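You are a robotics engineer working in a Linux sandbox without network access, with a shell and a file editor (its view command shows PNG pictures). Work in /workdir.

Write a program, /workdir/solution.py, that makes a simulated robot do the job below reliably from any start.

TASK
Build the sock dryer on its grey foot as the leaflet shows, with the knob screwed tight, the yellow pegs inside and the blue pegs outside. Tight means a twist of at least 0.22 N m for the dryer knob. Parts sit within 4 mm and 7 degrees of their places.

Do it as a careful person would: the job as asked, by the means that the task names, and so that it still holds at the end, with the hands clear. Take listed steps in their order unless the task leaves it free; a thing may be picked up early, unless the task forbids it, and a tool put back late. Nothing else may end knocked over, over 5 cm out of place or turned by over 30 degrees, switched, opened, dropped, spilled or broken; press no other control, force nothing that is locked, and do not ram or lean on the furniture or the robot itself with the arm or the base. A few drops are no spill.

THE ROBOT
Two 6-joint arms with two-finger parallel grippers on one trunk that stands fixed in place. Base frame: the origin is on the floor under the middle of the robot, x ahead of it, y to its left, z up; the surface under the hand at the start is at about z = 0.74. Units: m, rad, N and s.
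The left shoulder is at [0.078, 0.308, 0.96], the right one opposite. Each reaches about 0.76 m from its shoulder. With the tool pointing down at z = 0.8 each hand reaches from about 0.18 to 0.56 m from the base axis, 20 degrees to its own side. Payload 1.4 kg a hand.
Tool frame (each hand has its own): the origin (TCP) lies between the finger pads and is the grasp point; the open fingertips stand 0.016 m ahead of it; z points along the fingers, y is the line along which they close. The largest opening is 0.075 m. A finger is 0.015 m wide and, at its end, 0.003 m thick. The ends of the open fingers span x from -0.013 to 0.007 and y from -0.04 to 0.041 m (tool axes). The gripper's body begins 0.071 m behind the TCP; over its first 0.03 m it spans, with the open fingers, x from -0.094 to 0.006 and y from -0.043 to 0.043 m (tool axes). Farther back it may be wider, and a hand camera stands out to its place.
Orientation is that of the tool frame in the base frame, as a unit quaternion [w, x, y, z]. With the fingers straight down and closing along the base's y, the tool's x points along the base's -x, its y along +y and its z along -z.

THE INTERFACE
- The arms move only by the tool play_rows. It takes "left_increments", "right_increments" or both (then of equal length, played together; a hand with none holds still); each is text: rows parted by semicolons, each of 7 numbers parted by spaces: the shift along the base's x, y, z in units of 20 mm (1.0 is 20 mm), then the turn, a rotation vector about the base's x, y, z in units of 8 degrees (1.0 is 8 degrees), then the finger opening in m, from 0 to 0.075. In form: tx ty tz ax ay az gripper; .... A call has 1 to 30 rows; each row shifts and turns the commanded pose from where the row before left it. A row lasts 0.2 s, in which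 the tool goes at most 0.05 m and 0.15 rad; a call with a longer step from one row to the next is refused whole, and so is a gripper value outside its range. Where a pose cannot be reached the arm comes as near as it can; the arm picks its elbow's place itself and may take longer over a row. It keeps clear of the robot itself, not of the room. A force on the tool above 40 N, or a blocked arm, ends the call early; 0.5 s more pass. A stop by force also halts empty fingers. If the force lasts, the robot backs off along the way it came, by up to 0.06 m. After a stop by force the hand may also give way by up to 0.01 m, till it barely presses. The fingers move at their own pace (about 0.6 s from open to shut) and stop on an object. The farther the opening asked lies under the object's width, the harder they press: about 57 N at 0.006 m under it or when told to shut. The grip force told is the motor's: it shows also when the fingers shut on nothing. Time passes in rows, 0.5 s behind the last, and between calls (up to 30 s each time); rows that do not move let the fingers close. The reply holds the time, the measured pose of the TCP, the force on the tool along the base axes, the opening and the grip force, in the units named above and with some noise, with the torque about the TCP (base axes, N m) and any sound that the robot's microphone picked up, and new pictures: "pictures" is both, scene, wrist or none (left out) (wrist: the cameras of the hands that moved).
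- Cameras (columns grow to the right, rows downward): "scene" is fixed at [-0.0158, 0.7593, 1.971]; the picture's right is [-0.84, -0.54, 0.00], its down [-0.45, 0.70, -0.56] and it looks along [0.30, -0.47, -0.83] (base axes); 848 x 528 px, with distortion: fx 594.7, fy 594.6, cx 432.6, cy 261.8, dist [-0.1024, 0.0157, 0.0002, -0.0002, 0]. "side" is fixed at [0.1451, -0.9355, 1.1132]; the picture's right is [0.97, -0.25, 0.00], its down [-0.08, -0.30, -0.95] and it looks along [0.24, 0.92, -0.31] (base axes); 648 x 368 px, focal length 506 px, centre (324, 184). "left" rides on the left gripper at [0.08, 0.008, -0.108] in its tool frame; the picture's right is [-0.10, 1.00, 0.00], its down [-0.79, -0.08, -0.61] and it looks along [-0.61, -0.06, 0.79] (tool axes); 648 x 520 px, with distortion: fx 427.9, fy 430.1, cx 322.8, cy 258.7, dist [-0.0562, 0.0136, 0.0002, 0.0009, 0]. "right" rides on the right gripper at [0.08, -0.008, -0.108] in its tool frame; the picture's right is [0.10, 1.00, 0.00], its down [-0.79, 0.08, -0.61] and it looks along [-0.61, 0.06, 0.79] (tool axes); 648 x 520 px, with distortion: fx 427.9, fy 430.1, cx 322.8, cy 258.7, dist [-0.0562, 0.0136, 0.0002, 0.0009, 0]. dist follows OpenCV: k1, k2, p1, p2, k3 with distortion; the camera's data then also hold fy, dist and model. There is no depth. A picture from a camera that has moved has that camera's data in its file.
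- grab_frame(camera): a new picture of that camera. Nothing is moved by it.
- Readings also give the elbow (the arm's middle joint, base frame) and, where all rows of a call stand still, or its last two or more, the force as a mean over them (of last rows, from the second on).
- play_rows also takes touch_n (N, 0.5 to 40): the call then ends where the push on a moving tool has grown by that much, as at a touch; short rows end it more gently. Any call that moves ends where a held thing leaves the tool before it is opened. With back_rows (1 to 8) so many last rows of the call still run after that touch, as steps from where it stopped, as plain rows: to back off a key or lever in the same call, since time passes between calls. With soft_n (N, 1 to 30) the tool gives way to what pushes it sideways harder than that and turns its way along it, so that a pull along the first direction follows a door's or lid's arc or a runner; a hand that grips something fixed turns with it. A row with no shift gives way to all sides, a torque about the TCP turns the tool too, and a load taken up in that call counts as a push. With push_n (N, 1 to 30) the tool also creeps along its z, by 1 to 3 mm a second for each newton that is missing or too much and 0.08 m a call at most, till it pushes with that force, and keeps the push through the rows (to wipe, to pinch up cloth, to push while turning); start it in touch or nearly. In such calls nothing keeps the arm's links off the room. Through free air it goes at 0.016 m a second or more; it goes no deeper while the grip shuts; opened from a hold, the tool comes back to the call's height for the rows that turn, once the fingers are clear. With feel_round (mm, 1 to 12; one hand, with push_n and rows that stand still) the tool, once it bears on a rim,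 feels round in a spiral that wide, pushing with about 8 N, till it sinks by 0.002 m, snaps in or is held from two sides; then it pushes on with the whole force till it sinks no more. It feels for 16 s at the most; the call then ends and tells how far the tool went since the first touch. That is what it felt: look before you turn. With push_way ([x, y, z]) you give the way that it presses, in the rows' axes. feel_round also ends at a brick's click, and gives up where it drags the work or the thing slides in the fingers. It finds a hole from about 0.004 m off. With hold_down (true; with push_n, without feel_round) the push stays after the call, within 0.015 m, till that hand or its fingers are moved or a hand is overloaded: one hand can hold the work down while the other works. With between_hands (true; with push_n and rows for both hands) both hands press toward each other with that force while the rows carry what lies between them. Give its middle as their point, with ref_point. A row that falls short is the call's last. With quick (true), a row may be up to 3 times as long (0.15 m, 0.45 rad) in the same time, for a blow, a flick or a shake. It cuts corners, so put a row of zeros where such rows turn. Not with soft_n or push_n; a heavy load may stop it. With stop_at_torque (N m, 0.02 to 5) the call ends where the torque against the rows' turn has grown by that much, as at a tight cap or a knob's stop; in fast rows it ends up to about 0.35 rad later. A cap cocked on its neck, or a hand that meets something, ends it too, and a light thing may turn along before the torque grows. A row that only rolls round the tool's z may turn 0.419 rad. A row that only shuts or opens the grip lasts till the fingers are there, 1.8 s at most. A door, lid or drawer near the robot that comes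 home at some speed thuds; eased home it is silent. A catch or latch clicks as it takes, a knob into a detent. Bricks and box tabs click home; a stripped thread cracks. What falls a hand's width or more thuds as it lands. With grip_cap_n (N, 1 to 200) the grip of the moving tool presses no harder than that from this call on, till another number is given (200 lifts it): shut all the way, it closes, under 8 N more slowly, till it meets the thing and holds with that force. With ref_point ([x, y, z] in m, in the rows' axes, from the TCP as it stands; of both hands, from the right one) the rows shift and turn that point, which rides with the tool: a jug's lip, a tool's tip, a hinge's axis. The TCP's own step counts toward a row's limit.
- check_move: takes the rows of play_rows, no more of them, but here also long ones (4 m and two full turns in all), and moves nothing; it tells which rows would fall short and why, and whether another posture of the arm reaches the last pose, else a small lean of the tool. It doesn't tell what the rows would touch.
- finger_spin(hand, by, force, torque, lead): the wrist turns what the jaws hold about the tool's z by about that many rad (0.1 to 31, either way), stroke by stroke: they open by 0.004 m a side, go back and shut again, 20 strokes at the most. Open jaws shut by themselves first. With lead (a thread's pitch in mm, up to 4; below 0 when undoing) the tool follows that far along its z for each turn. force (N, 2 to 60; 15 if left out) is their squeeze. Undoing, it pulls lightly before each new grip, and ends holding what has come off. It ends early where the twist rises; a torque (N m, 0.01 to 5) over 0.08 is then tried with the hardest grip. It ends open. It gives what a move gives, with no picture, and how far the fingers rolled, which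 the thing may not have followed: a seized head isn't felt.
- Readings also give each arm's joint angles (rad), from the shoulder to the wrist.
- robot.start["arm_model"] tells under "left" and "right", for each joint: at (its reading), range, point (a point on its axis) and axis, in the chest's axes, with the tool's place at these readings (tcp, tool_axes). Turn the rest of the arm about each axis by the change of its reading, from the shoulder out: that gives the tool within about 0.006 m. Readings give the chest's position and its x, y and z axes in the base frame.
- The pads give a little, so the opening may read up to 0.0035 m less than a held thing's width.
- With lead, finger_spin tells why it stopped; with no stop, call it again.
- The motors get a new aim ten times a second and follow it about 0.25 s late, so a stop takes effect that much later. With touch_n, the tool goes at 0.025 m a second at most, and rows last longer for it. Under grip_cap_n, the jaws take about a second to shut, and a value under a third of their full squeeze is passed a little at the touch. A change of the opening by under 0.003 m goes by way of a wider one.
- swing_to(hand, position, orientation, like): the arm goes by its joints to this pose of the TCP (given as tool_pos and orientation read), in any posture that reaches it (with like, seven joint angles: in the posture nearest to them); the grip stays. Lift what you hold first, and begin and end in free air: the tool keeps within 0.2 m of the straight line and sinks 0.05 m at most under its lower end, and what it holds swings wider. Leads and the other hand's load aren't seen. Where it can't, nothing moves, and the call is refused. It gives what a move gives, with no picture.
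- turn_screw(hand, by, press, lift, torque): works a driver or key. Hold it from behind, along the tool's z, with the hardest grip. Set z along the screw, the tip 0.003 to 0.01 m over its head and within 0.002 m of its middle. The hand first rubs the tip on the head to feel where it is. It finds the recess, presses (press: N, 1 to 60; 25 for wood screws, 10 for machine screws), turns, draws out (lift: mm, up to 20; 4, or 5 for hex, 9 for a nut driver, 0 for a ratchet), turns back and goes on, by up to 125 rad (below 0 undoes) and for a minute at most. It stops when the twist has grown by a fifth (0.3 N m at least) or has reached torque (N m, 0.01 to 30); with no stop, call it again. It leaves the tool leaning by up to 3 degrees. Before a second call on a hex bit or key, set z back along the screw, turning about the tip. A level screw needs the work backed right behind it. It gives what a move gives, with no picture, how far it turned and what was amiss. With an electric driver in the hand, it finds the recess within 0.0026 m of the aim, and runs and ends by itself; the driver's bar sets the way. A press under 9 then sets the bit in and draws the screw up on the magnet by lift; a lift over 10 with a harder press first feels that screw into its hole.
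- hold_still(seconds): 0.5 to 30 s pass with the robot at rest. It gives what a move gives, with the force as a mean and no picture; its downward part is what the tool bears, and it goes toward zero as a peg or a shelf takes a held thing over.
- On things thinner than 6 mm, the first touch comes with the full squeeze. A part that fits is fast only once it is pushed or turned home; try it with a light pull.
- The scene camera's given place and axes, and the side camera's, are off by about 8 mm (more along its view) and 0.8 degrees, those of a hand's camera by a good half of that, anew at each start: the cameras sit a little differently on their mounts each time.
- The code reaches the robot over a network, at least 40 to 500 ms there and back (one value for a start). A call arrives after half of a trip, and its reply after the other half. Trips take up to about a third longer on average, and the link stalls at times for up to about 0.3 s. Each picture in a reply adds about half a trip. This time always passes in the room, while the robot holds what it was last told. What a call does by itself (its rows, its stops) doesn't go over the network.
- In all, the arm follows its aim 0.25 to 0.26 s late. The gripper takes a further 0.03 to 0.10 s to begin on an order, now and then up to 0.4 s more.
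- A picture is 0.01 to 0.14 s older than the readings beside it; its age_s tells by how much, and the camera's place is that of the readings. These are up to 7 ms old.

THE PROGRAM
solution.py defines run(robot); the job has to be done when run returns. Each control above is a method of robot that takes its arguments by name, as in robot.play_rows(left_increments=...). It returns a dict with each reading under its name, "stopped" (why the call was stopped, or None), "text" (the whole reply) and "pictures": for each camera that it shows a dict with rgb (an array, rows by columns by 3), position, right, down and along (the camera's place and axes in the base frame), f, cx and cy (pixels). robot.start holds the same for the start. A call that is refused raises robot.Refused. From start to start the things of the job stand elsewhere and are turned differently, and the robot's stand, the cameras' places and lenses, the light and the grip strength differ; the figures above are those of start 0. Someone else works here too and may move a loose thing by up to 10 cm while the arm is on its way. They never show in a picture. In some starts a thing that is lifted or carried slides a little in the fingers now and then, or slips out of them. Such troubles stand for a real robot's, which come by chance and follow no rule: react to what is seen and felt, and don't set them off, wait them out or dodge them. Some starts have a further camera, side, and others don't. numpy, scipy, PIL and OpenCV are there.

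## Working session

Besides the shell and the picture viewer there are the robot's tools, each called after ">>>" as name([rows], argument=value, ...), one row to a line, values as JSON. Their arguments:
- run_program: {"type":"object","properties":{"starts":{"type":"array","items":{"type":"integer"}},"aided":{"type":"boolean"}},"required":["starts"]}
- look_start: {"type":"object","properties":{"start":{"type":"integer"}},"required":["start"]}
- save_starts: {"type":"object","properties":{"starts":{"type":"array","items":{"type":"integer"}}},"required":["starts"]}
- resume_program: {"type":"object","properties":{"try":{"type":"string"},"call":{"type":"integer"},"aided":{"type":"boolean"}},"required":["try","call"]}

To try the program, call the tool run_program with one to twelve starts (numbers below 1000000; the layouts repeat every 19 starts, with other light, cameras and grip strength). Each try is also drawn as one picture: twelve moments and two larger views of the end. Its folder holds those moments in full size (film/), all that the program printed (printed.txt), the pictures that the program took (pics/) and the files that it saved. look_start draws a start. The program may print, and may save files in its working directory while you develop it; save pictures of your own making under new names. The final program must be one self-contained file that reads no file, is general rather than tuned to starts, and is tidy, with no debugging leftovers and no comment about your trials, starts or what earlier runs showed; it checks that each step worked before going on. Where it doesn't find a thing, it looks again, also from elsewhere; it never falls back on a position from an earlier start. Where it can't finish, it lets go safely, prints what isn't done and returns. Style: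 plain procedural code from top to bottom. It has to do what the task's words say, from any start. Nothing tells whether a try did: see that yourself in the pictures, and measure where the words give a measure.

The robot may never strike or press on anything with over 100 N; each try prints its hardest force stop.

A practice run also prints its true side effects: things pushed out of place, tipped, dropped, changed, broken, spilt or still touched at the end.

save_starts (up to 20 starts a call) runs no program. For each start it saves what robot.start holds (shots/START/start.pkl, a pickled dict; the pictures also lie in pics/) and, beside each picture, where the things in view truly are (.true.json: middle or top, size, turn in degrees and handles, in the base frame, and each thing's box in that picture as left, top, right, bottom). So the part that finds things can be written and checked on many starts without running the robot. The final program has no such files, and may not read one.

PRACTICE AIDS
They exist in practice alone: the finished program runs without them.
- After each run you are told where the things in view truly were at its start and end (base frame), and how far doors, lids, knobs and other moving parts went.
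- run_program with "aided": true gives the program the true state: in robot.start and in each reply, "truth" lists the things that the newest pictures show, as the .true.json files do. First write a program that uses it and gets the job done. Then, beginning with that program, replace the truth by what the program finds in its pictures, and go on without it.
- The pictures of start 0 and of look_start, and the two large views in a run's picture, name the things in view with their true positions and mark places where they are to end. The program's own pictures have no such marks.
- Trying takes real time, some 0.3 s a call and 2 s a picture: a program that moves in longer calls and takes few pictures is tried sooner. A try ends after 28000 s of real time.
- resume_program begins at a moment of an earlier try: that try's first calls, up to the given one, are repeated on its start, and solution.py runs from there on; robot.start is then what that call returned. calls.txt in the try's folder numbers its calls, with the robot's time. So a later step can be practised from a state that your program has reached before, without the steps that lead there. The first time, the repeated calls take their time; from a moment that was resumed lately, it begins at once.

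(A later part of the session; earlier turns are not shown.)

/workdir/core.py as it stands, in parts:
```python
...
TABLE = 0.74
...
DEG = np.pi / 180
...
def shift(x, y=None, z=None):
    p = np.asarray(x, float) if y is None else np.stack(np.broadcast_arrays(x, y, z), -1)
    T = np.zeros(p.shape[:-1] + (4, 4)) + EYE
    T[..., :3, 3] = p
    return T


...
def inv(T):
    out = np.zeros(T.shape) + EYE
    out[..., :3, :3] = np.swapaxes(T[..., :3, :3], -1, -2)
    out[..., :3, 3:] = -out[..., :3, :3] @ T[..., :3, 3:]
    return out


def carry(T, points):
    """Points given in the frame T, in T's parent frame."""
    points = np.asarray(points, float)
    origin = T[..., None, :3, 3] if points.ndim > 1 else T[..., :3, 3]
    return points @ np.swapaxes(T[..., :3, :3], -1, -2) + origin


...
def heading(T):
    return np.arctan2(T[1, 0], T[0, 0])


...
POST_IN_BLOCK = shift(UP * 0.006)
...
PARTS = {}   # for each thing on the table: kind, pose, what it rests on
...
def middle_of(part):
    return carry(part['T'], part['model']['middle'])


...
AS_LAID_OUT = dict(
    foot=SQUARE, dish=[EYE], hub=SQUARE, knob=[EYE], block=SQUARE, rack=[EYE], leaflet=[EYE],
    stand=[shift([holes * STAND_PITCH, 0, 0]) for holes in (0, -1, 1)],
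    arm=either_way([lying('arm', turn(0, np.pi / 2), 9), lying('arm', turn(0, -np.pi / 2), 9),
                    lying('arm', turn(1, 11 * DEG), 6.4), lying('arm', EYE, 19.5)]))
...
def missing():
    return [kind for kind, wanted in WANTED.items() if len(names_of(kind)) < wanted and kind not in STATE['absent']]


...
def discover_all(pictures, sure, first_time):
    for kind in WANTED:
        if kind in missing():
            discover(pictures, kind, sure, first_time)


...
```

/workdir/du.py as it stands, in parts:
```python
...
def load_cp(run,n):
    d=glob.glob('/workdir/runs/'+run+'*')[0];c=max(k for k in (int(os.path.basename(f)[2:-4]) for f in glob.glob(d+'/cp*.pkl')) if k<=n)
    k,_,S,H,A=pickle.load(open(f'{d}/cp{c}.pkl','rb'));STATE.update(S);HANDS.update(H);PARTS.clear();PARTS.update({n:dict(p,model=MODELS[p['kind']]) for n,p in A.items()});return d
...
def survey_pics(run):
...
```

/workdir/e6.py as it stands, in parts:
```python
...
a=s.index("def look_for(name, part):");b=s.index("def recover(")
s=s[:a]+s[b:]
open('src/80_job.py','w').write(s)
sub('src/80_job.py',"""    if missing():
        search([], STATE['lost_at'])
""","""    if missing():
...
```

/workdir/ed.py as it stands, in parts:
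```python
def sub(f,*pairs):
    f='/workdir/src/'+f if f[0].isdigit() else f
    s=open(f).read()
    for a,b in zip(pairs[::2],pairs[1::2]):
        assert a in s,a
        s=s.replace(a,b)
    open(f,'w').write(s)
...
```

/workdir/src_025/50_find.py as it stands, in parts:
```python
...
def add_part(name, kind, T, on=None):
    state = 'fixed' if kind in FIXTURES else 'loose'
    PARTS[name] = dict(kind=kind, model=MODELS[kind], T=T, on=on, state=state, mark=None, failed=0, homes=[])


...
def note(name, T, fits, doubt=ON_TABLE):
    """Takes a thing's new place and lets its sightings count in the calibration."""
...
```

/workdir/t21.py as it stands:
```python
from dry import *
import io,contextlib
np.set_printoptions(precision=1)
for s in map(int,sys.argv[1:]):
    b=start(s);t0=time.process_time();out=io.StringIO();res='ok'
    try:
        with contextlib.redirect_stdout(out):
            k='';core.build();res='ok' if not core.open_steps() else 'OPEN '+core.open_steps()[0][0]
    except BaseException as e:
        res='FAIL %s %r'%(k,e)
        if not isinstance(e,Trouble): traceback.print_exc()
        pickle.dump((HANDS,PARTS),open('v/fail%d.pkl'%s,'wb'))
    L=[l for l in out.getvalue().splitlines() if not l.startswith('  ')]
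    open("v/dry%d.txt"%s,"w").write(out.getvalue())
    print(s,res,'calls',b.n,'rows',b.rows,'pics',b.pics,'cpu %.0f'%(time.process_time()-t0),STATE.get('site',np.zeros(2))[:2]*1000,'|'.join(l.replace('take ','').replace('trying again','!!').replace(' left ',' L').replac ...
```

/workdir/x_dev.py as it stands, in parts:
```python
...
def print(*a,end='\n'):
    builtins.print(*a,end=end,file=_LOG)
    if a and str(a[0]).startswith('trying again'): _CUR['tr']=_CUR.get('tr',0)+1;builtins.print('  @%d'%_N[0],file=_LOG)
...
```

```bash
cd /workdir && sed -n 177,200p src/15_models.py; sed -n 1,78p src/50_find.py; sed -n 150,303p src/50_find.py; sed -n 1,12p runs/025_start111/log.txt
```

```text
def draw_stand():
    return make_model(WOOD, [box(0, 0, 105, 42, 54.5, 68, 14), box(0, 0, 105, 53, 0, 7.7, 10)],
                      [(0, 0, 105, 42, 0, 68), (0, 0, 105, 53, 0, 7.7)])


def draw_rack():
    rails = [(0, s * 30, 90, 5, 0, 23.5) for s in (1, -1)]
    bars = [(s * 83, 0, 5, 25, 0, 8) for s in (1, -1)]
    return make_model(WOOD, [box(*rail, 14) for rail in rails], rails + bars)


def draw_block():
    return make_model(WOOD, [box(0, 0, 35, 35, 0, 45, 10)], [(0, 0, 35, 35, 0, 45)])


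def draw_leaflet():
    """The origin is in the middle of its lower edge; it leans back along x."""
    edges = [line([0, -213, 2], [0, 213, 2], [-1, 0, 0.55], -UP, 60)]
    edges += [line([0, s * 213, 2], [82, s * 213, 150], [-1, 0, 0.55], [0, s, 0], 25) for s in (1, -1)]
    steps = ((-3, 0, 40), (18, 40, 90), (45, 90, 160), (83, 160, 280))
    return make_model(PLAIN, edges, [((x + 175) / 2, 0, (175 - x) / 2, 216, z0, z1) for x, z0, z1 in steps])


def draw_fingers(width):


# ---------------------------------------------------------------- finding things

CELL = 0.005
GRID = np.stack(np.meshgrid(np.arange(0.15, 0.84, CELL), np.arange(-0.64, 0.66, CELL), indexing='ij'), -1)
ROUGH = [0.04, 0.04, 0.025, 0.07, 0.07, 0.15]
FINE = [0.006, 0.006, 0.003, 0.012, 0.012, 0.12]
FIXTURES = ('stand', 'rack', 'block', 'leaflet')


def lying(kind, pose, height):
    """A resting pose with the model's middle over the origin at this height (mm)."""
    return shift(UP * height * MM) @ pose @ shift(-MODELS[kind]['middle'])


def turns(count, period=2 * np.pi):
    return turn(2, np.arange(count) * period / count)


def either_way(poses):
    return [turn(2, yaw * DEG) @ T for T in poses for yaw in (0, 180)]


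SQUARE = list(turns(8, np.pi / 2))
AS_LAID_OUT = dict(
    foot=SQUARE, dish=[EYE], hub=SQUARE, knob=[EYE], block=SQUARE, rack=[EYE], leaflet=[EYE],
    stand=[shift([holes * STAND_PITCH, 0, 0]) for holes in (0, -1, 1)],
    arm=either_way([lying('arm', turn(0, np.pi / 2), 9), lying('arm', turn(0, -np.pi / 2), 9),
                    lying('arm', turn(1, 11 * DEG), 6.4), lying('arm', EYE, 19.5)]))
FALLEN = dict(
    arm=either_way([lying('arm', turn(0, np.pi), 14.5)]), hub=[lying('hub', T @ turn(0, np.pi), 11) for T in SQUARE],
    knob=[lying('knob', turn(0, np.pi), 9.5)], post=either_way([lying('post', turn(1, np.pi / 2), 8)]),
    **{colour: either_way([lying(colour, turn(1, 92.5 * DEG) @ turn(2, np.pi / 2), 5.9),
                           lying(colour, turn(1, 83 * DEG), 7.6)])
       for colour in ('yellow', 'blue')})
# What gives a kind away from above: colours, their height, and patches (x, y, hx, hy) of them; hy = 0 is a disc.
CUES = dict(foot=([PLAIN], 0.018, [(0, 0, 66, 0)]), dish=([TEAL], 0.01, [(0, 0, 114, 0)]),
            hub=([TEAL], 0.014, [(0, 0, 28, 0)]),
            knob=([TEAL], 0.009, [(0, 0, 20, 0)]), block=([WOOD], 0.025, [(0, 0, 42, 0)]),
            arm=([PLAIN], 0.016, [(0, 0, 54, 9)]),
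            stand=([YELLOW, BLUE], 0.075, [(*T[:2, 3] / MM, 11, 8) for T in STAND_PLACES]),
            rack=([WOOD], 0.014, [(0, s * 30, 90, 7) for s in (1, -1)]), leaflet=([PLAIN], 0.002, [(12, 0, 12, 213)]),
            post=([PLAIN], 0.012, [(0, 0, 100, 8)]), yellow=([YELLOW], 0.008, [(0, 0, 30, 7)]),
            blue=([BLUE], 0.008, [(0, 0, 30, 7)]))


def rests_of(kind):
    return AS_LAID_OUT.get(kind, []) + FALLEN.get(kind, [])


def add_part(name, kind, T, on=None):
    state = 'fixed' if kind in FIXTURES else 'loose'
    PARTS[name] = dict(kind=kind, model=MODELS[kind], T=T, on=on, state=state, mark=None, failed=0, homes=[])


def riders(name):
    return [other for other, part in PARTS.items() if part['on'] == name and part['state'] == 'loose']


def appearance(name):
    """The drawing to fit for a thing, and the things in it: the stand has its pegs' heads, the block its post."""
    part = PARTS[name]
    others = riders(name) if part['kind'] in ('stand', 'block') else []
    return joined(part['model'], [(HEADS.get(PARTS[o]['kind'], PARTS[o]['model']), inv(part['T']) @ PARTS[o]['T'])
                                  for o in others]), [name, *others]


def as_laid_out(kind):
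    if kind == 'leaflet':
        return dict(MODELS[kind], solids=[])
    if kind == 'stand':
        return joined(MODELS[kind], [(draw_peg_head(YELLOW_OR_BLUE), T) for T in STAND_PLACES])
    return joined(MODELS[kind], [(MODELS['post'], POST_IN_BLOCK)] if kind == 'block' else [])


def covers_for(pic, middle, size, leave_out=(), margin=0.8 * MM):
    """All that may hide a thing of this size from the camera."""
        return dict(NO_FIT, T=guess)
    spans = (10, 8, 6, 4, 3, 2, 2) if reach > 0.02 else (6, 4, 3, 2, 2)
    return fit(pic, model, guess, shift(middle if about is None else about), doubt, covers, best[0][1], spans)


def best_views(pictures, model, T, leave_out=()):
    """The pictures that show a good share of the thing, the best first."""
    middle, points = carry(T, model['middle']), carry(T, model['edges'][::3, :3])
    shares = [in_view(pic, points, covers_for(pic, middle, model['size'], leave_out))[1].mean() for pic in pictures]
    order = np.argsort([range_to(pic, middle) - 0.6 * share for pic, share in zip(pictures, shares)])
    return [pictures[k] for k in order if shares[k] > 0.35]


def is_long(model):
    """Whether the thing's turn on the table is plain from its outline."""
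    return (model['blocks'][:, 3] > 0).any() and model['size'] > 0.03


def shows_bore(pic, T):
    """Whether the picture shows a dark spot in the upper side of a knob in this pose."""
    rings = np.multiply.outer([0.002, 0.01], turns(24)[:, :3, 0]) + UP * 0.018 * (T[2, 2] > 0)
    uv = project(pic, carry(inv(pic['T']) @ T, rings)).astype(np.float32)
    inner, outer = cv2.remap(layers(pic)[0], uv[..., 0], uv[..., 1], cv2.INTER_LINEAR)[..., 0]
    return inner.min() < 0.85 * outer.min()


def identify(pictures, model, place, rests, rough=False, leave_out=()):
    """Tries the resting poses at a place. Gives how well the pictures bear out the best, its pose and its fits."""
    views = best_views(pictures, model, place @ rests[0], leave_out)[:9 if rough else 4]
    doubt = ROUGH if rough else FINE
    best = (0, None, [])
    for pic in views[:2]:
        middle = carry(place @ rests[0], model['middle'])
        covers = covers_for(pic, middle, model['size'] + 0.02, leave_out)
        reach = int(min((0.04 if rough else 0.018) * pic['f'] / range_to(pic, middle), 60))
        swings = turn(2, np.arange(-15, 16, 5) * DEG) if len(rests) > 1 and is_long(model) else [EYE]
        tried = [(*hit, rest) for rest in rests for hit in scan(pic, model, place @ swings @ rest, reach, covers)[:1]]
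        for _, T, rest in sorted(tried, key=lambda t: -t[0])[:4]:
            T = at_height(pic, T, model['middle'], carry(place @ rest, model['middle'])[2])
            first = fit(pic, model, T, shift(carry(T, model['middle'])), doubt, covers, None, (10, 8, 6, 4, 3, 2))
            if first['score'] < 0.3:
                continue
            base = first['T'] @ inv(rest)
            T = shift([*base[:2, 3], place[2, 3]]) @ turn(2, heading(base)) @ rest
            fits = [(view, track(view, model, T, doubt, 0.05 if rough else 0.011, leave_out)) for view in views]
            if model.get('bored'):
                bore = np.mean([shows_bore(view, f['T']) for view, f in fits])
                if bore > 0.5 if T[2, 2] > 0 else bore == 0:
                    continue
            support = sum(f['score'] * f['shown'] for _, f in fits) / (30 + sum(f['shown'] for _, f in fits))
            best = max(best, (support, T, fits), key=lambda b: b[0])
        if best[0] > 0.8:
            break
    return best


def note(name, T, fits, doubt=ON_TABLE):
    """Takes a thing's new place and lets its sightings count in the calibration."""
    set_pose(name, T)
    new_mark(name, doubt)
    for pic, found in fits:
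        if found['score'] > 0.55 and found['count'] > 30:
            add_sighting(pic, PARTS[name]['mark'], found)


def names_of(kind):
    return [name for name, part in PARTS.items() if part['kind'] == kind]


def missing():
    return [kind for kind, wanted in WANTED.items() if len(names_of(kind)) < wanted and kind not in STATE['absent']]


def fitted(kind):
    return [name for name in names_of(kind) if PARTS[name]['state'] == 'fitted']


def forget(name):
    for other in [other for other, part in PARTS.items() if part['on'] == name]:
        forget(other)
    del PARTS[name]


def taken(model, T):
    """Whether a known thing fills the place of this one."""
    balls = stuffing(model)
    return clearance((carry(T, balls[:, :3]), balls[:, 3])) < -0.007


def discover(pictures, kind, sure, first_time):
    """Adds the missing things of a kind. At first all lie as laid out; later they may have fallen."""
    rough = first_time and kind in ('foot', 'dish', 'stand')
    rests = AS_LAID_OUT.get(kind, []) if first_time else rests_of(kind)
    groups = [[pic] for pic in pictures] if rough else [pictures]
    places = [p for group in groups for p in proposals(group, CUES[kind])[:10]]
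    if kind in FALLEN and 'dish' in PARTS and not first_time:
        dish = PARTS['dish']['T']
        places += [p for p in proposals(pictures, CUES[kind], dish[2, 3] + 0.0032) if norm((p[1] - dish)[:2, 3]) < 0.11]
    doubtful = []
    for _, place in sorted(places, key=lambda p: -p[0])[:4 + 2 * WANTED[kind]] if rests else []:
        if kind in missing() and all(norm(middle_of(PARTS[o]) - place[:3, 3]) > 0.03 for o in names_of(kind)):
            found = identify(pictures, as_laid_out(kind), place, rests, rough)
            if found[0] > 0.65:
                enter(pictures, kind, found, rough)
            elif found[0] > sure:
                doubtful.append(found)
    for found in sorted(doubtful, key=lambda f: -f[0]):
        enter(pictures, kind, found, rough)


def peg_colours(fits):
    """The colour of the peg in each hole of the stand: the four yellowest heads are yellow."""
    heads = carry(np.array(STAND_PLACES), UP * 0.009)
    yellowness = np.zeros(len(heads))
    for pic, found in fits:
        if found['score'] > 0.4:
            uv, seen = in_view(pic, carry(found['T'], heads), own_covers(pic))
            yellowness += found['score'] * seen * (colour_at(pic, YELLOW, uv) - colour_at(pic, BLUE, uv))
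    return ['yellow' if rank < WANTED['yellow'] else 'blue' for rank in np.argsort(np.argsort(-yellowness))]


def enter(pictures, kind, found, rough):
    _, T, fits = found
    if kind not in missing() or kind in FALLEN and taken(MODELS[kind], T):
        return
    name = kind if WANTED[kind] == 1 else next(kind + str(k) for k in range(9) if kind + str(k) not in PARTS)
    add_part(name, kind, T)
    note(name, T, [] if kind == 'leaflet' else fits)
    if kind == 'block':
        add_part('post', 'post', T @ POST_IN_BLOCK, on=name)
    if kind == 'stand':
        for k, (colour, place) in enumerate(zip(peg_colours(fits), STAND_PLACES)):
            add_part(colour + str(k), colour, T @ place, on=name)
    calibrate(8 if rough else 2)
    for pic in pictures:
        place_camera(pic)


# The large things come first: they calibrate the arms for the small ones.
WANTED = dict(foot=1, dish=1, stand=1, block=1, leaflet=1, hub=1, knob=1, rack=1, arm=4, post=1, yellow=4, blue=4)


def discover_all(pictures, sure, first_time):
    for kind in WANTED:
        if kind in missing():
            discover(pictures, kind, sure, first_time)


# ---------------------------------------------------------------- looking

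SURVEY = [((0.23, 0.38, 0.96), -70, 0), ((0.29, 0.17, 1.0), -30, -2), ((0.36, 0.16, 0.97), -15, 14),
          ((0.36, 0.42, 0.98), 5, 12), ((0.24, 0.22, 0.96), 70, 0)]


== step the foot call 18 pics 13 cpu 27
aside arm2 right 0.5
trying again: the arm2 is not where it was
  @24
aside arm2 right 0.6
== step dish 1 call 65 pics 20 cpu 35
take dish left 0.3

  peck dish l [ 0.4  0.1 37. ]    [ 0.   0.3 35.1] [-1.  1.  6.]
  draw dish l [-0.1 -4.8 38. ]    [-0.7 -3.1 37.4] [ 1. -5.  4.]    [-0.1 -5.  35.6] [ 0. -4.  6.]    [ 0.2 -4.3 35.5] [-0. -2.  6.]
  sway 2    [-2.7 -0.7 35.6] [-2.  0.  3.]    [-1.9 -1.1 34.7] [-2.  1.  6.]
  out    [-0.6  1.2 41.5] [ 0.  0. -3.]
```

```bash
cd /workdir && cat t87.py; cat du.py; ls runs | tr '\n' ' '; ls runs/025_start111 | head -20
```

```text
from du import *
import sys
for d in sorted(glob.glob('runs/02[123]_start*'))[int(sys.argv[1])::2]:
    run=os.path.basename(d);s=int(run.split('start')[1]);layout(s%19);truth={n:dict(p) for n,p in PARTS.items()}
    t=time.process_time();d,P=survey_pics(run);discover_all(P,.65,True);out=[]
    for n,p in truth.items():
        if p['kind'] in ('yellow','blue','foot','dish','hub','post','arm'):
            C=[norm(middle_of(q)-middle_of(p)) for q in PARTS.values() if q['kind']==p['kind']]
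            e=min(C+[9])
            if e>.016: out.append('%s:%.0f'%(n,e*1e3))
    print(run,'cpu %.0f'%(time.process_time()-t),'missing',missing(),'off',out,'knob up' if 'knob' in PARTS and PARTS['knob']['T'][2,2]>0 else '',flush=True)
from core import *
STAND_PEGS=['yellow','yellow','blue','blue','blue','blue','yellow','yellow']
import core,pickle,os,time
np.set_printoptions(precision=2,suppress=True,linewidth=200)
if os.path.exists('/workdir/v/a.png'): os.remove('/workdir/v/a.png')
def rows(*R,out='v/a.png'):
    R=[np.hstack([np.pad(x,((0,max(y.shape[0] for y in r)-x.shape[0]),(0,0),(0,0))) for x in r]) for r in R];W=max(r.shape[1] for r in R)
    cv2.imwrite(out,np.vstack([np.pad(x,((0,0),(0,W-x.shape[1]),(0,0))) for x in R]))
def draw(p,items,sc=1,crop=None,text=''):
    im=cv2.resize((255*(p['rgb'][...,::-1]/255.)**0.75).astype(np.uint8),None,fx=sc,fy=sc,interpolation=cv2.INTER_CUBIC if sc>=1 else cv2.INTER_AREA);U=[]
    for m,T,cov in items:
        i,X,uv,nn,cr=outline(p,m,T,cov);U+=list(uv)
        for u,c in zip(uv,cr): cv2.circle(im,tuple((((u+.5)*sc-.5)*16).astype(int)),12,(0,200,255) if c else (0,0,255),-1,cv2.LINE_AA,4)
    if crop:
        c=((np.min(U,0)+np.max(U,0))/2*sc).astype(int) if U else np.array(im.shape[1::-1])//2
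        im=np.pad(im,((crop[1],)*2,(crop[0],)*2,(0,0)))[c[1]:c[1]+2*crop[1],c[0]:c[0]+2*crop[0]]
    im=im[::-1,::-1].copy();cv2.putText(im,text,(4,14),0,.5,(0,255,255),1);return im
class Fake: pass
def load_survey(s,run='009'):
    log=pickle.load(open(f'runs/{run}_start{s}/log.pkl','rb'));r=Fake();r.start=log[0];set_up(r)
    P=[take_picture(h,p) for r in log for h,p in r['pictures'].items() if h in SIDE]
    for p in P: p['other_tool']=shift([0,0,3])
    for h in SIDE:
        Ph=[p for p in P if p['hand']==h];learn_table_colour(h,Ph);learn_mount(h,Ph[:4])
    for p in P: place_camera(p)
    return P,log[0]['truth']
def truth_poses(t):
    """candidate poses for a truth entry"""
    n=t['name'].split();k=n[-1] if n[-1]!='peg' else n[0];B=shift(t['centre'])@turn(2,t['yaw']*DEG)
    mid=dict(foot=.026,dish=.013,post=.107,hub=.011,knob=.009,yellow=-.02,blue=-.02)
    if k!='arm': return k,[B@shift(-UP*mid[k])]
    o=shift([-.0475,0,.005])
    if t['tilt']>60: return k,[B@turn(0,s*np.pi/2)@o for s in(1,-1)]
    return k,[B@turn(1,t['tilt']*DEG)@o]
STARTS=(19,23,24,26,28,30,33,36)
def restore(D):
    P,H,A=D;HANDS.update(H);PARTS.clear();PARTS.update(A);return P
def fitdims(fn,par,free,views,spans=(8,6,4,3,3,2,2,2),sd=3.):
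    """views: list of dict(pic,T,doubt,cov); each view has own pose with prior about T"""
    par=dict(par);p0=dict(par)
    for v in views: v['x']=np.zeros(6)
    for span in spans:
        m=fn(**par);ms=[fn(**dict(par,**{k:par[k]+1e-3})) for k in free];H=np.eye(len(free))/sd**2;g=-np.array([par[k]-p0[k] for k in free])/sd**2;keep=[];res=[]
        for v in views:
            A=v.get('axes',shift(carry(v['T'],m['middle'])));pose=lambda x:A@delta(x)@inv(A)@v['T'];p=v['pic'];T=pose(v['x']);v['fit']=T
            r,X,uv,nn,cr=outline(p,m,T,v['cov'])
            if len(r)<12: continue
            off,tr,ins=nearest_edges(p,uv,nn,m['edges'][r,14].astype(int),cr,span);w=.5*tr*np.where(cr,.35,1)*(.4+.6*ins)/(1+(off/(.35*span))**2);res+=list(np.abs(off))
            Jp=np.array([((project(p,carry(inv(p['T'])@pose(v['x']+e),X))-uv)*nn).sum(1)/1e-6 for e in np.eye(6)*1e-6]).T;Jd=np.zeros((len(r),len(free)))
            for j,mj in enumerate(ms):
                r2,X2,uv2,_,_=outline(p,mj,T,v['cov']);_,a,b=np.intersect1d(r,r2,return_indices=True);Jd[a,j]=np.clip(((uv2[b]-uv[a])*nn[a]).sum(1)/1e-3,-9,9)
            pr=np.diag(np.array(v['doubt'])**-2.);Hp=np.linalg.inv(Jp.T@(Jp*w[:,None])+pr);gp=Jp.T@(w*off)-pr@v['x'];B=Jp.T@(Jd*w[:,None])
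            H+=Jd.T@(Jd*w[:,None])-B.T@Hp@B;g+=Jd.T@(w*off)-B.T@Hp@gp;keep.append((v,Hp,gp,B))
        d=np.linalg.solve(H,g)
        for j,k in enumerate(free): par[k]+=d[j]
        for v,Hp,gp,B in keep: v['x']=v['x']+Hp@(gp-B@d)
    print({k:round(float(v),2) for k,v in par.items()},'sd',np.sqrt(np.diag(np.linalg.inv(H))),'res %.2f'%np.median(res),len(keep))
    return par

def compare(truth):
    out=[]
    for t in truth:
        if 'peg' in t['name']: continue
        k,Ts=truth_poses(t);C=[(norm(error_about(middle_of(p),p['T'],T)[:3]),n,T) for n,p in PARTS.items() if p['kind']==k for T in Ts]
        if not C: out.append(k+':MISSING');continue
        C=[(d+.02*norm(twist(inv(T)@PARTS[n]['T'])[3:])*(k=='arm'),d,n,T) for d,n,T in C];_,d,n,T=min(C,key=lambda c:c[0]);r=twist(inv(T)@PARTS[n]['T'])[3:]
        a=norm(r) if k=='arm' else 0 if k=='dish' else abs(wrap(heading(PARTS[n]['T'])-heading(T),np.pi/2))
        out.append('%s:%.0f/%.0f%s'%(n,d*1000,a/DEG,'!!' if d>.013 or a>5*DEG else ''))
    return ' '.join(out)
import json
def layout(s):
    r=Fake();r.start=pickle.load(open(f'shots/{s}/start.pkl','rb'));set_up(r);seen={}
    for f in('scene','side','left','right'):
        f=f'shots/{s}/pics/000_{f}.true.json'
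        if os.path.exists(f):
            for t in json.load(open(f))['things']: seen[tuple(t['centre'])]=t
    pegs=[t for t in seen.values() if 'peg' in t['name']];c=np.mean([t['centre'] for t in pegs],0);n=0
    assert len(pegs)==8,(s,len(pegs))
    S=shift([c[0],c[1],TABLE])@turn(2,pegs[0]['yaw']*DEG);add_part('stand','stand',S)
    for k,(col,T) in enumerate(zip(STAND_PEGS,STAND_PLACES)): add_part(col+str(k),col,S@T,on='stand')
    for t in seen.values():
        if 'peg' in t['name']: continue
        k,Ts=truth_poses(t);name=k+str(n)*(k=='arm');n+=k=='arm';add_part(name,k,Ts[(s+n)%len(Ts)])
        if k=='post': add_part('block','block',Ts[0]@inv(POST_IN_BLOCK));PARTS['post']['on']='block'
    for h in SIDE: take_reading(h,joints(h,HOME[h]))
def seat_now(name,goal):
    on,seat=places_for(PARTS[name]['kind'])[goal];PARTS[name].update(T=PARTS[on]['T']@seat,on=on,state='fitted')
import glob,re
from PIL import Image
def load_cp(run,n):
    d=glob.glob('/workdir/runs/'+run+'*')[0];c=max(k for k in (int(os.path.basename(f)[2:-4]) for f in glob.glob(d+'/cp*.pkl')) if k<=n)
    k,_,S,H,A=pickle.load(open(f'{d}/cp{c}.pkl','rb'));STATE.update(S);HANDS.update(H);PARTS.clear();PARTS.update({n:dict(p,model=MODELS[p['kind']]) for n,p in A.items()});return d
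def load_call(run,n,cp=True):
    d=load_cp(run,n) if cp else glob.glob('/workdir/runs/'+run+'*')[0];L={int(l.split()[0]):l for l in open(d+'/texts.txt')}
    l=L[max(k for k in L if k<=n and 'tool_pos' in L[k])];r={}
    for f in l.split(' | '):
        m=re.search(r'((left|right)_[a-z_ ]+): (.*)',f)
        if m:
            try: r[m[1]]=eval(m[3])
            except: pass
    take_reply(r);h=re.search("'camera': '(\\w+)'",L[n])[1];off=min(L)-1
    G=[k for k in L if 'grab_frame' in L[k]];f=sorted(glob.glob(f'{d}/pics/*.png'),key=lambda f:int(os.path.basename(f).split('_')[0]))[G.index(n)-len(G)];p=json.load(open(f[:-3]+'json'));p['rgb']=np.array(Image.open(f))[...,:3]
    return take_picture(h,p)
def load_shot(run,n,restore=True):
    """picture n of a run with the state at that time, and its best fits"""
    d=glob.glob('/workdir/runs/'+run+'*')[0];D=pickle.load(open(f'{d}/f{n:04d}.pkl','rb'))
    if restore:
        load_cp(run,max(n,15));H,A=D['snap']
        for h in SIDE: HANDS[h].update(H[h])
        PARTS.clear();PARTS.update({k:dict(p,model=MODELS[p['kind']]) for k,p in A.items()})
    G=[int(l.split()[0]) for l in open(d+'/texts.txt') if ' grab_frame ' in l[:20]]
    f=sorted(glob.glob(f'{d}/pics/*.png'),key=lambda f:int(os.path.basename(f).split('_')[0]))[G.index(n)-len(G)]
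    return dict(D['pic'],rgb=np.array(Image.open(f))[...,:3]),D['fits']
def load_pic(d,n,width=None):
    f=glob.glob(f'{d}/pics/{n:03d}_[lr]*.png') if isinstance(n,int) else [f'{d}/pics/{n}.png'];f=f[0];h='left' if 'left' in os.path.basename(f) else 'right'
    p=json.load(open(f[:-3]+'json'));p['rgb']=np.array(Image.open(f))[...,:3]
    HANDS[h]['width']=OPEN if width is None else width
    p=take_picture(h,p);p['other_tool']=shift([0,0,3]);return p
def survey_pics(run):
    d=glob.glob('/workdir/runs/'+run+'*')[0];r=Fake();r.start=pickle.load(open('shots/0/start.pkl','rb'));set_up(r)
    N=sorted((int(os.path.basename(f).split('_')[0]),os.path.basename(f)[:-4]) for f in glob.glob(d+'/pics/*_[lr]*.png'))[:12]
    P=[load_pic(d,n) for _,n in N]
    for a,b in zip(P[::2],P[1::2]): a['other_tool'],b['other_tool']=b['tool'],a['tool']
    for h in SIDE:
        Ph=[p for p in P if p['hand']==h];learn_table_colour(h,Ph);learn_mount(h,Ph[:4]);HANDS[h]['lens']=Ph[0]
    for p in P: place_camera(p)
    return d,P
002_start2 003_start2 004_start2 005_start2 006_start2 007_start2 008_start0 008_start1 008_start2 008_start3 009_start19 009_start23 009_start24 009_start26 009_start28 009_start30 009_start33 009_start36 010_start33 010_start36 011_start19 011_start23 012_start19 013_start19 013_start23 013_start24 014_start11 015_start38 015_start39 015_start40 015_start41 015_start42 015_start43 016_start41 017_start41 018_start1 018_start2 018_start4 018_start44 018_start45 018_start46 018_start47 018_start5 019_start48 019_start49 019_start50 019_start51 019_start52 019_start53 019_start54 019_start55 019_start56 019_start57 020_start0 021_start58 021_start59 021_start60 021_start61 021_start62 021_start63 021_start64 021_start65 021_start66 021_start67 021_start68 021_start69 022_start70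 022_start71 022_start72 022_start73 022_start74 022_start75 022_start76 022_start77 022_start78 022_start79 022_start80 022_start81 023_start82 023_start83 023_start84 023_start85 023_start86 023_start87 023_start88 023_start89 023_start90 023_start91 023_start92 023_start93 024_start100 024_start101 024_start102 024_start103 024_start104 024_start105 024_start94 024_start95 024_start96 024_start97 024_start98 024_start99 025_start106 025_start107 025_start108 025_start109 025_start110 025_start111 025_start112 025_start113 025_start114 025_start115 025_start116 025_start117 calls.txt
cp109.pkl
cp143.pkl
cp172.pkl
cp18.pkl
cp205.pkl
cp327.pkl
cp366.pkl
cp411.pkl
cp446.pkl
cp545.pkl
cp571.pkl
cp596.pkl
cp625.pkl
cp65.pkl
cp656.pkl
cp683.pkl
cp706.pkl
cp735.pkl
cp762.pkl
```

```bash
cd /workdir && cat > t104.py <<'E'
from du import *
for d in sorted(glob.glob('runs/02[1245]_start*')):
    run=os.path.basename(d)
    try: load_cp(run,18)
    except Exception as e: print(run,'nocp');continue
    if 'rack' not in PARTS: print(run,int(run.split('start')[1])%19,'no rack', [round(middle_of(p)[2],3) for p in PARTS.values() if p['kind']=='arm']);continue
    R=PARTS['rack']['T']
    A=[carry(inv(R),middle_of(p))*1e3 for p in PARTS.values() if p['kind']=='arm' and middle_of(p)[2]>TABLE+.015]
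    print(run,int(run.split('start')[1])%19,(R[:2,3]*1e3).round(),round(heading(R)/DEG),[tuple(a.round().astype(int).tolist()) for a in A])
E
python t104.py
```

```text
021_start58 1 [ 302. -240.] -17 [(24, 5, 19), (-72, 4, 20)]
021_start59 2 [ 294. -304.] 4 [(-24, 5, 20), (-72, 5, 20)]
021_start60 3 [ 272. -186.] 16 [(-24, 4, 19), (-72, 5, 19)]
021_start61 4 [ 276. -263.] 2 [(24, 5, 19)]
021_start62 5 [ 209. -163.] -14 [(99, 5, 19), (50, 5, 19)]
021_start63 6 [ 290. -366.] 6 [(-72, 5, 19)]
021_start64 7 [ 288. -180.] -10 [(-72, 5, 19)]
021_start65 8 [ 286. -330.] -10 [(24, 5, 19), (-24, 4, 19)]
021_start66 nocp
021_start67 10 [ 239. -182.] 9 [(-24, 4, 19), (24, 4, 19)]
021_start68 11 [ 257. -350.] 0 [(-72, 5, 19)]
021_start69 nocp
022_start70 13 [ 353. -230.] -11 [(72, 5, 20), (24, 5, 19), (-72, 5, 20)]
022_start71 14 [ 229. -273.] -5 [(-24, 4, 20)]
022_start72 15 [ 258. -353.] 0 []
022_start73 nocp
022_start74 nocp
022_start75 18 [ 348. -314.] -30 [(24, 5, 19)]
022_start76 0 [ 285. -253.] 2 [(24, 4, 20)]
022_start77 1 [ 302. -240.] -17 [(24, 5, 19), (-72, 5, 20)]
022_start78 2 [ 292. -305.] 4 [(-72, 5, 20), (-24, 5, 20)]
022_start79 nocp
022_start80 4 [ 274. -263.] 2 [(24, 5, 20)]
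022_start81 nocp
024_start100 5 [ 207. -162.] -14 [(99, 4, 20), (51, 5, 20)]
024_start101 6 [ 291. -366.] 6 [(-72, 5, 20)]
024_start102 7 [ 286. -179.] -10 [(-72, 5, 20)]
024_start103 8 [ 287. -330.] -10 [(24, 5, 19), (-24, 5, 19)]
024_start104 nocp
024_start105 10 [ 238. -181.] 9 [(24, 5, 20), (-24, 4, 20)]
024_start94 nocp
024_start95 0 [ 285. -253.] 2 [(24, 5, 19)]
024_start96 1 [ 303. -239.] -16 [(24, 5, 20), (-72, 4, 20)]
024_start97 2 [ 293. -304.] 4 [(-24, 5, 19), (-72, 5, 20)]
024_start98 nocp
024_start99 4 [ 274. -264.] 2 [(24, 5, 20)]
025_start106 11 [ 256. -350.] 0 [(-72, 5, 19)]
025_start107 12 [ 296. -305.] -2 [(24, 5, 20)]
025_start108 nocp
025_start109 14 [ 228. -274.] -5 [(-24, 5, 20)]
025_start110 15 [ 257. -352.] 0 []
025_start111 16 [ 207. -400.] 19 [(147, 5, 19), (99, 5, 19)]
025_start112 nocp
025_start113 nocp
025_start114 0 [ 284. -253.] 2 [(24, 4, 20)]
025_start115 1 [ 301. -240.] -17 [(24, 5, 19), (-72, 5, 19)]
025_start116 2 [ 292. -304.] 4 [(-72, 4, 20), (-24, 5, 20)]
025_start117 3 [ 273. -186.] 16 [(-24, 4, 19), (-75, 5, 20)]
```

```bash
cd /workdir && cat > t105.py <<'E'
from du import *
import sys
if sys.argv[1]=='1': AS_LAID_OUT['rack']=[shift([along, 0, 0]) for along in (0, -0.03, 0.03, -0.06, 0.06)]
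for run in sys.argv[2:]:
    t=time.process_time();d,P=survey_pics(run);discover_all(P,.65,True)
    s=int(run.split('start')[1])
    if 'rack' not in PARTS: print(run,s%19,'no rack');continue
    R=PARTS['rack']['T']
    A=[carry(inv(R),middle_of(p))*1e3 for p in PARTS.values() if p['kind']=='arm' and middle_of(p)[2]>TABLE+.015]
    print(run,s%19,'cpu %.0f'%(time.process_time()-t),(R[:2,3]*1e3).round(),round(heading(R)/DEG),[tuple(a.round().astype(int).tolist()) for a in A],missing(),flush=True)
E
(python t105.py 0 025_start111 024_start100 021_start62 022_start73 022_start81 023_start92 025_start108 025_start112 025_start113 > a0.txt &  python t105.py 1 025_start111 024_start100 021_start62 022_start73 022_start81 023_start92 025_start108 025_start112 025_start113 > a1.txt; wait); cat a0.txt; echo; cat a1.txt
```

```text
025_start111 16 cpu 24 [ 206. -399.] 19 [(147, 4, 19), (99, 4, 19)] ['leaflet']
024_start100 5 cpu 23 [ 208. -163.] -14 [(99, 5, 20), (51, 5, 20)] []
021_start62 5 cpu 21 [ 209. -163.] -14 [(99, 5, 19), (50, 5, 19)] []
022_start73 16 cpu 23 [ 208. -400.] 19 [(147, 5, 19), (99, 5, 19)] ['leaflet']
022_start81 5 cpu 24 [ 208. -163.] -14 [(99, 5, 19), (51, 5, 19)] ['arm']
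023_start92 16 cpu 20 [ 279. -375.] 19 [(24, 5, 19), (72, 5, 19)] ['leaflet']
025_start108 13 no rack
025_start112 17 cpu 25 [ 228. -302.] 1 [(99, 4, 20)] ['arm']
025_start113 18 cpu 22 [ 350. -314.] -30 [(24, 5, 20)] ['arm']

025_start111 16 cpu 26 [ 206. -399.] 19 [(147, 4, 19), (99, 4, 19)] ['leaflet']
024_start100 5 cpu 24 [ 158. -151.] -13 [(150, 3, 20), (102, 4, 20)] []
021_start62 5 cpu 23 [ 159. -152.] -13 [(150, 3, 19), (102, 4, 20)] []
022_start73 16 cpu 26 [ 208. -400.] 19 [(99, 5, 19), (147, 5, 19)] ['leaflet']
022_start81 5 cpu 22 [ 208. -163.] -14 [(99, 4, 19), (51, 5, 20)] ['arm']
023_start92 16 cpu 23 [ 208. -399.] 19 [(147, 5, 19), (99, 5, 19)] ['leaflet']
025_start108 13 no rack
025_start112 17 cpu 26 [ 255. -301.] 1 [(72, 5, 19)] ['arm']
025_start113 18 cpu 24 [ 350. -314.] -30 [(24, 5, 20)] ['arm']
```

```bash
cd /workdir && python - <<'E'
from ed import *
sub('src/50_find.py','''def enter(pictures, kind, found, rough):
''','''def centre_rack(arm):
    """The rails look alike all along; an arm that lies on them shows how far they reach."""
    along, across, height = carry(inv(PARTS['rack']['T']), middle_of(arm))
    beyond = along - np.clip(along, -0.072, 0.072)
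    if height > 0.017 and abs(across) < 0.02 and 0.008 < abs(beyond) < 0.1:
        note('rack', PARTS['rack']['T'] @ shift([beyond, 0, 0]), [])


def enter(pictures, kind, found, rough):
''','''    if kind == 'block':
        add_part('post', 'post', T @ POST_IN_BLOCK, on=name)
''','''    if kind == 'arm' and 'rack' in PARTS:
        centre_rack(PARTS[name])
    if kind == 'block':
        add_part('post', 'post', T @ POST_IN_BLOCK, on=name)
''')
E
python build.py x_dev.py; (python t105.py 0 025_start111 024_start100 021_start62 022_start73 > a0.txt &  python t105.py 0 022_start81 023_start92 025_start108 025_start112 025_start113 > a1.txt; wait); cat a0.txt a1.txt; sed -n 1,86p src/35_calibrate.py
```

```text
2969 lines
025_start111 16 cpu 26 [ 278. -376.] 19 [(71, 5, 19), (23, 5, 20)] ['leaflet']
024_start100 5 cpu 32 [ 235. -170.] -14 [(71, 5, 20), (23, 5, 20)] []
021_start62 5 cpu 33 [ 235. -169.] -14 [(72, 4, 20), (23, 4, 20)] []
022_start73 16 cpu 35 [ 278. -378.] 19 [(73, 7, 19), (25, 6, 20)] ['leaflet']
022_start81 5 cpu 26 [ 235. -170.] -14 [(71, 5, 20), (23, 5, 20)] ['arm']
023_start92 16 cpu 33 [ 279. -375.] 19 [(24, 5, 19), (72, 5, 19)] ['leaflet']
025_start108 13 no rack
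025_start112 17 cpu 42 [ 255. -301.] 1 [(72, 4, 20)] ['arm']
025_start113 18 cpu 35 [ 350. -314.] -30 [(24, 5, 20)] ['arm']


# ---------------------------------------------------------------- calibrating the arms on things at rest
# Each thing at rest has a mark. All sightings of all marks give the arms' errors and the marks' poses together.

ON_TABLE = np.array([0.05, 0.05, 0.0003, 0.003, 0.003, 0.5])
SIGHTING_NOISE = np.diag(np.repeat([0.0005, 0.003], 3) ** 2)


def middle_of(part):
    return carry(part['T'], part['model']['middle'])


def error_about(point, T, reference):
    """Shift and turn (base axes, about the point) that take the reference pose to T."""
    return twist(shift(-point) @ T @ inv(reference) @ shift(point))


def set_pose(name, T):
    """Moves a thing together with all that rests on it."""
    change = T @ inv(PARTS[name]['T'])
    PARTS[name]['T'] = T
    for other, part in PARTS.items():
        if part['on'] == name:
            set_pose(other, change @ part['T'])


def new_mark(name, doubt=ON_TABLE):
    part = PARTS[name]
    part['mark'] = dict(T=part['T'], first=part['T'], middle=middle_of(part), doubt=doubt)


def sensitivity(hand, q, point):
    """How a point that rides with the tool shifts and turns with each of the arm's errors."""
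    errors, T = HANDS[hand]['errors'], tool_at(hand, q)
    return np.array([error_about(point, tool_at(hand, q, errors + e), T) for e in np.diag(ERROR_SIZES) * 1e-3]).T / 1e-3


def add_sighting(pic, mark, found):
    STATE['sightings'].append(dict(
        hand=pic['hand'], q=pic['q'], seen=inv(pic['tool']) @ found['unbiased'], mark=mark,
        weight=np.linalg.inv(np.linalg.inv(found['information']) + SIGHTING_NOISE),
        slope=sensitivity(pic['hand'], pic['q'], mark['middle'])))


def error_prior(hand):
    """Errors count in units of their usual size; together they leave the TCP near its reading."""
    if 'prior' not in HANDS[hand]:
        places = [(0.3, 0.3, 0.8), (0.5, 0.3, 0.8), (0.35, 0.05, 0.8), (0.3, 0.1, 1.0), (0.3, 0.4, 0.95)]
        postures = [joints(hand, pointing(np.multiply(p, [1, SIDE[hand], 1]), 0, 0.1)) for p in places]
        slopes = np.vstack([sensitivity(hand, q, tool_at(hand, q)[:3, 3])[:3] for q in postures]) / 0.007
        HANDS[hand]['prior'] = np.eye(len(ERROR_SIZES)) + slopes.T @ slopes
    return HANDS[hand]['prior']


def calibrate(rounds=2):
    """Robust least squares over all sightings."""
    marks = list({id(s['mark']): s['mark'] for s in STATE['sightings']}.values())
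    n = len(ERROR_SIZES)
    columns = {'left': np.arange(n), 'right': np.arange(n, 2 * n)}
    columns.update({id(mark): 2 * n + 6 * k + np.arange(6) for k, mark in enumerate(marks)})
    for _ in range(rounds):
        H, g = np.zeros((2 * n + 6 * len(marks),) * 2), np.zeros(2 * n + 6 * len(marks))
        terms = [(columns[h], np.eye(n), error_prior(h), HANDS[h]['errors'] / ERROR_SIZES) for h in SIDE]
        terms += [(columns[id(m)], np.eye(6), np.diag(m['doubt'] ** -2), error_about(m['middle'], m['T'], m['first']))
                  for m in marks]
        for hand in SIDE:
            own = [s for s in STATE['sightings'] if s['hand'] == hand]
            for s, T in zip(own, tool_at(hand, np.reshape([s['q'] for s in own], (-1, 6)))):
                miss = error_about(s['mark']['middle'], T @ s['seen'], s['mark']['T'])
                s['miss'] = np.sqrt(miss @ s['weight'] @ miss)
                terms.append((np.r_[columns[hand], columns[id(s['mark'])]], np.c_[s['slope'], -np.eye(6)],
                              s['weight'] / (1 + (s['miss'] / 4) ** 2), miss))
        for at, J, weight, miss in terms:
            H[np.ix_(at, at)] += J.T @ weight @ J
            g[at] -= J.T @ weight @ miss
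        step = np.linalg.solve(H, g)
        for hand in SIDE:
            HANDS[hand]['errors'] = HANDS[hand]['errors'] + step[columns[hand]] * ERROR_SIZES
        for m in marks:
            m['T'] = shift(m['middle']) @ delta(step[columns[id(m)]]) @ shift(-m['middle']) @ m['T']
    for name, part in PARTS.items():
        if part['mark']:
            set_pose(name, part['mark']['T'])
    for hand, H in HANDS.items():
        take_reading(hand, H['motors'])
```

```bash
cd /workdir && timeout 500 python t21.py 3 2>&1 | tail -5; cp -r src src_026; python final.py; wc solution.py
```

```text
3 ok calls 300 rows 2103 pics 111 cpu 37 [290.   0.] dish L0.3||post L0.2||hub L1.1||arm1 L0.4||arm0 R2.1||arm2 L1.3||arm3 R2.3||knob L0.9||yellow1 R1.0||yellow0 R1.1||yellow6 R1.2||yellow7 R1.3||blue2 R1.0||blue3 R1.2||blue4 R1.4||blue5 R1.4|
2945 lines; {120: 0, 130: 0, 140: 0, 150: 0}
  2945  18834 140555 solution.py
```

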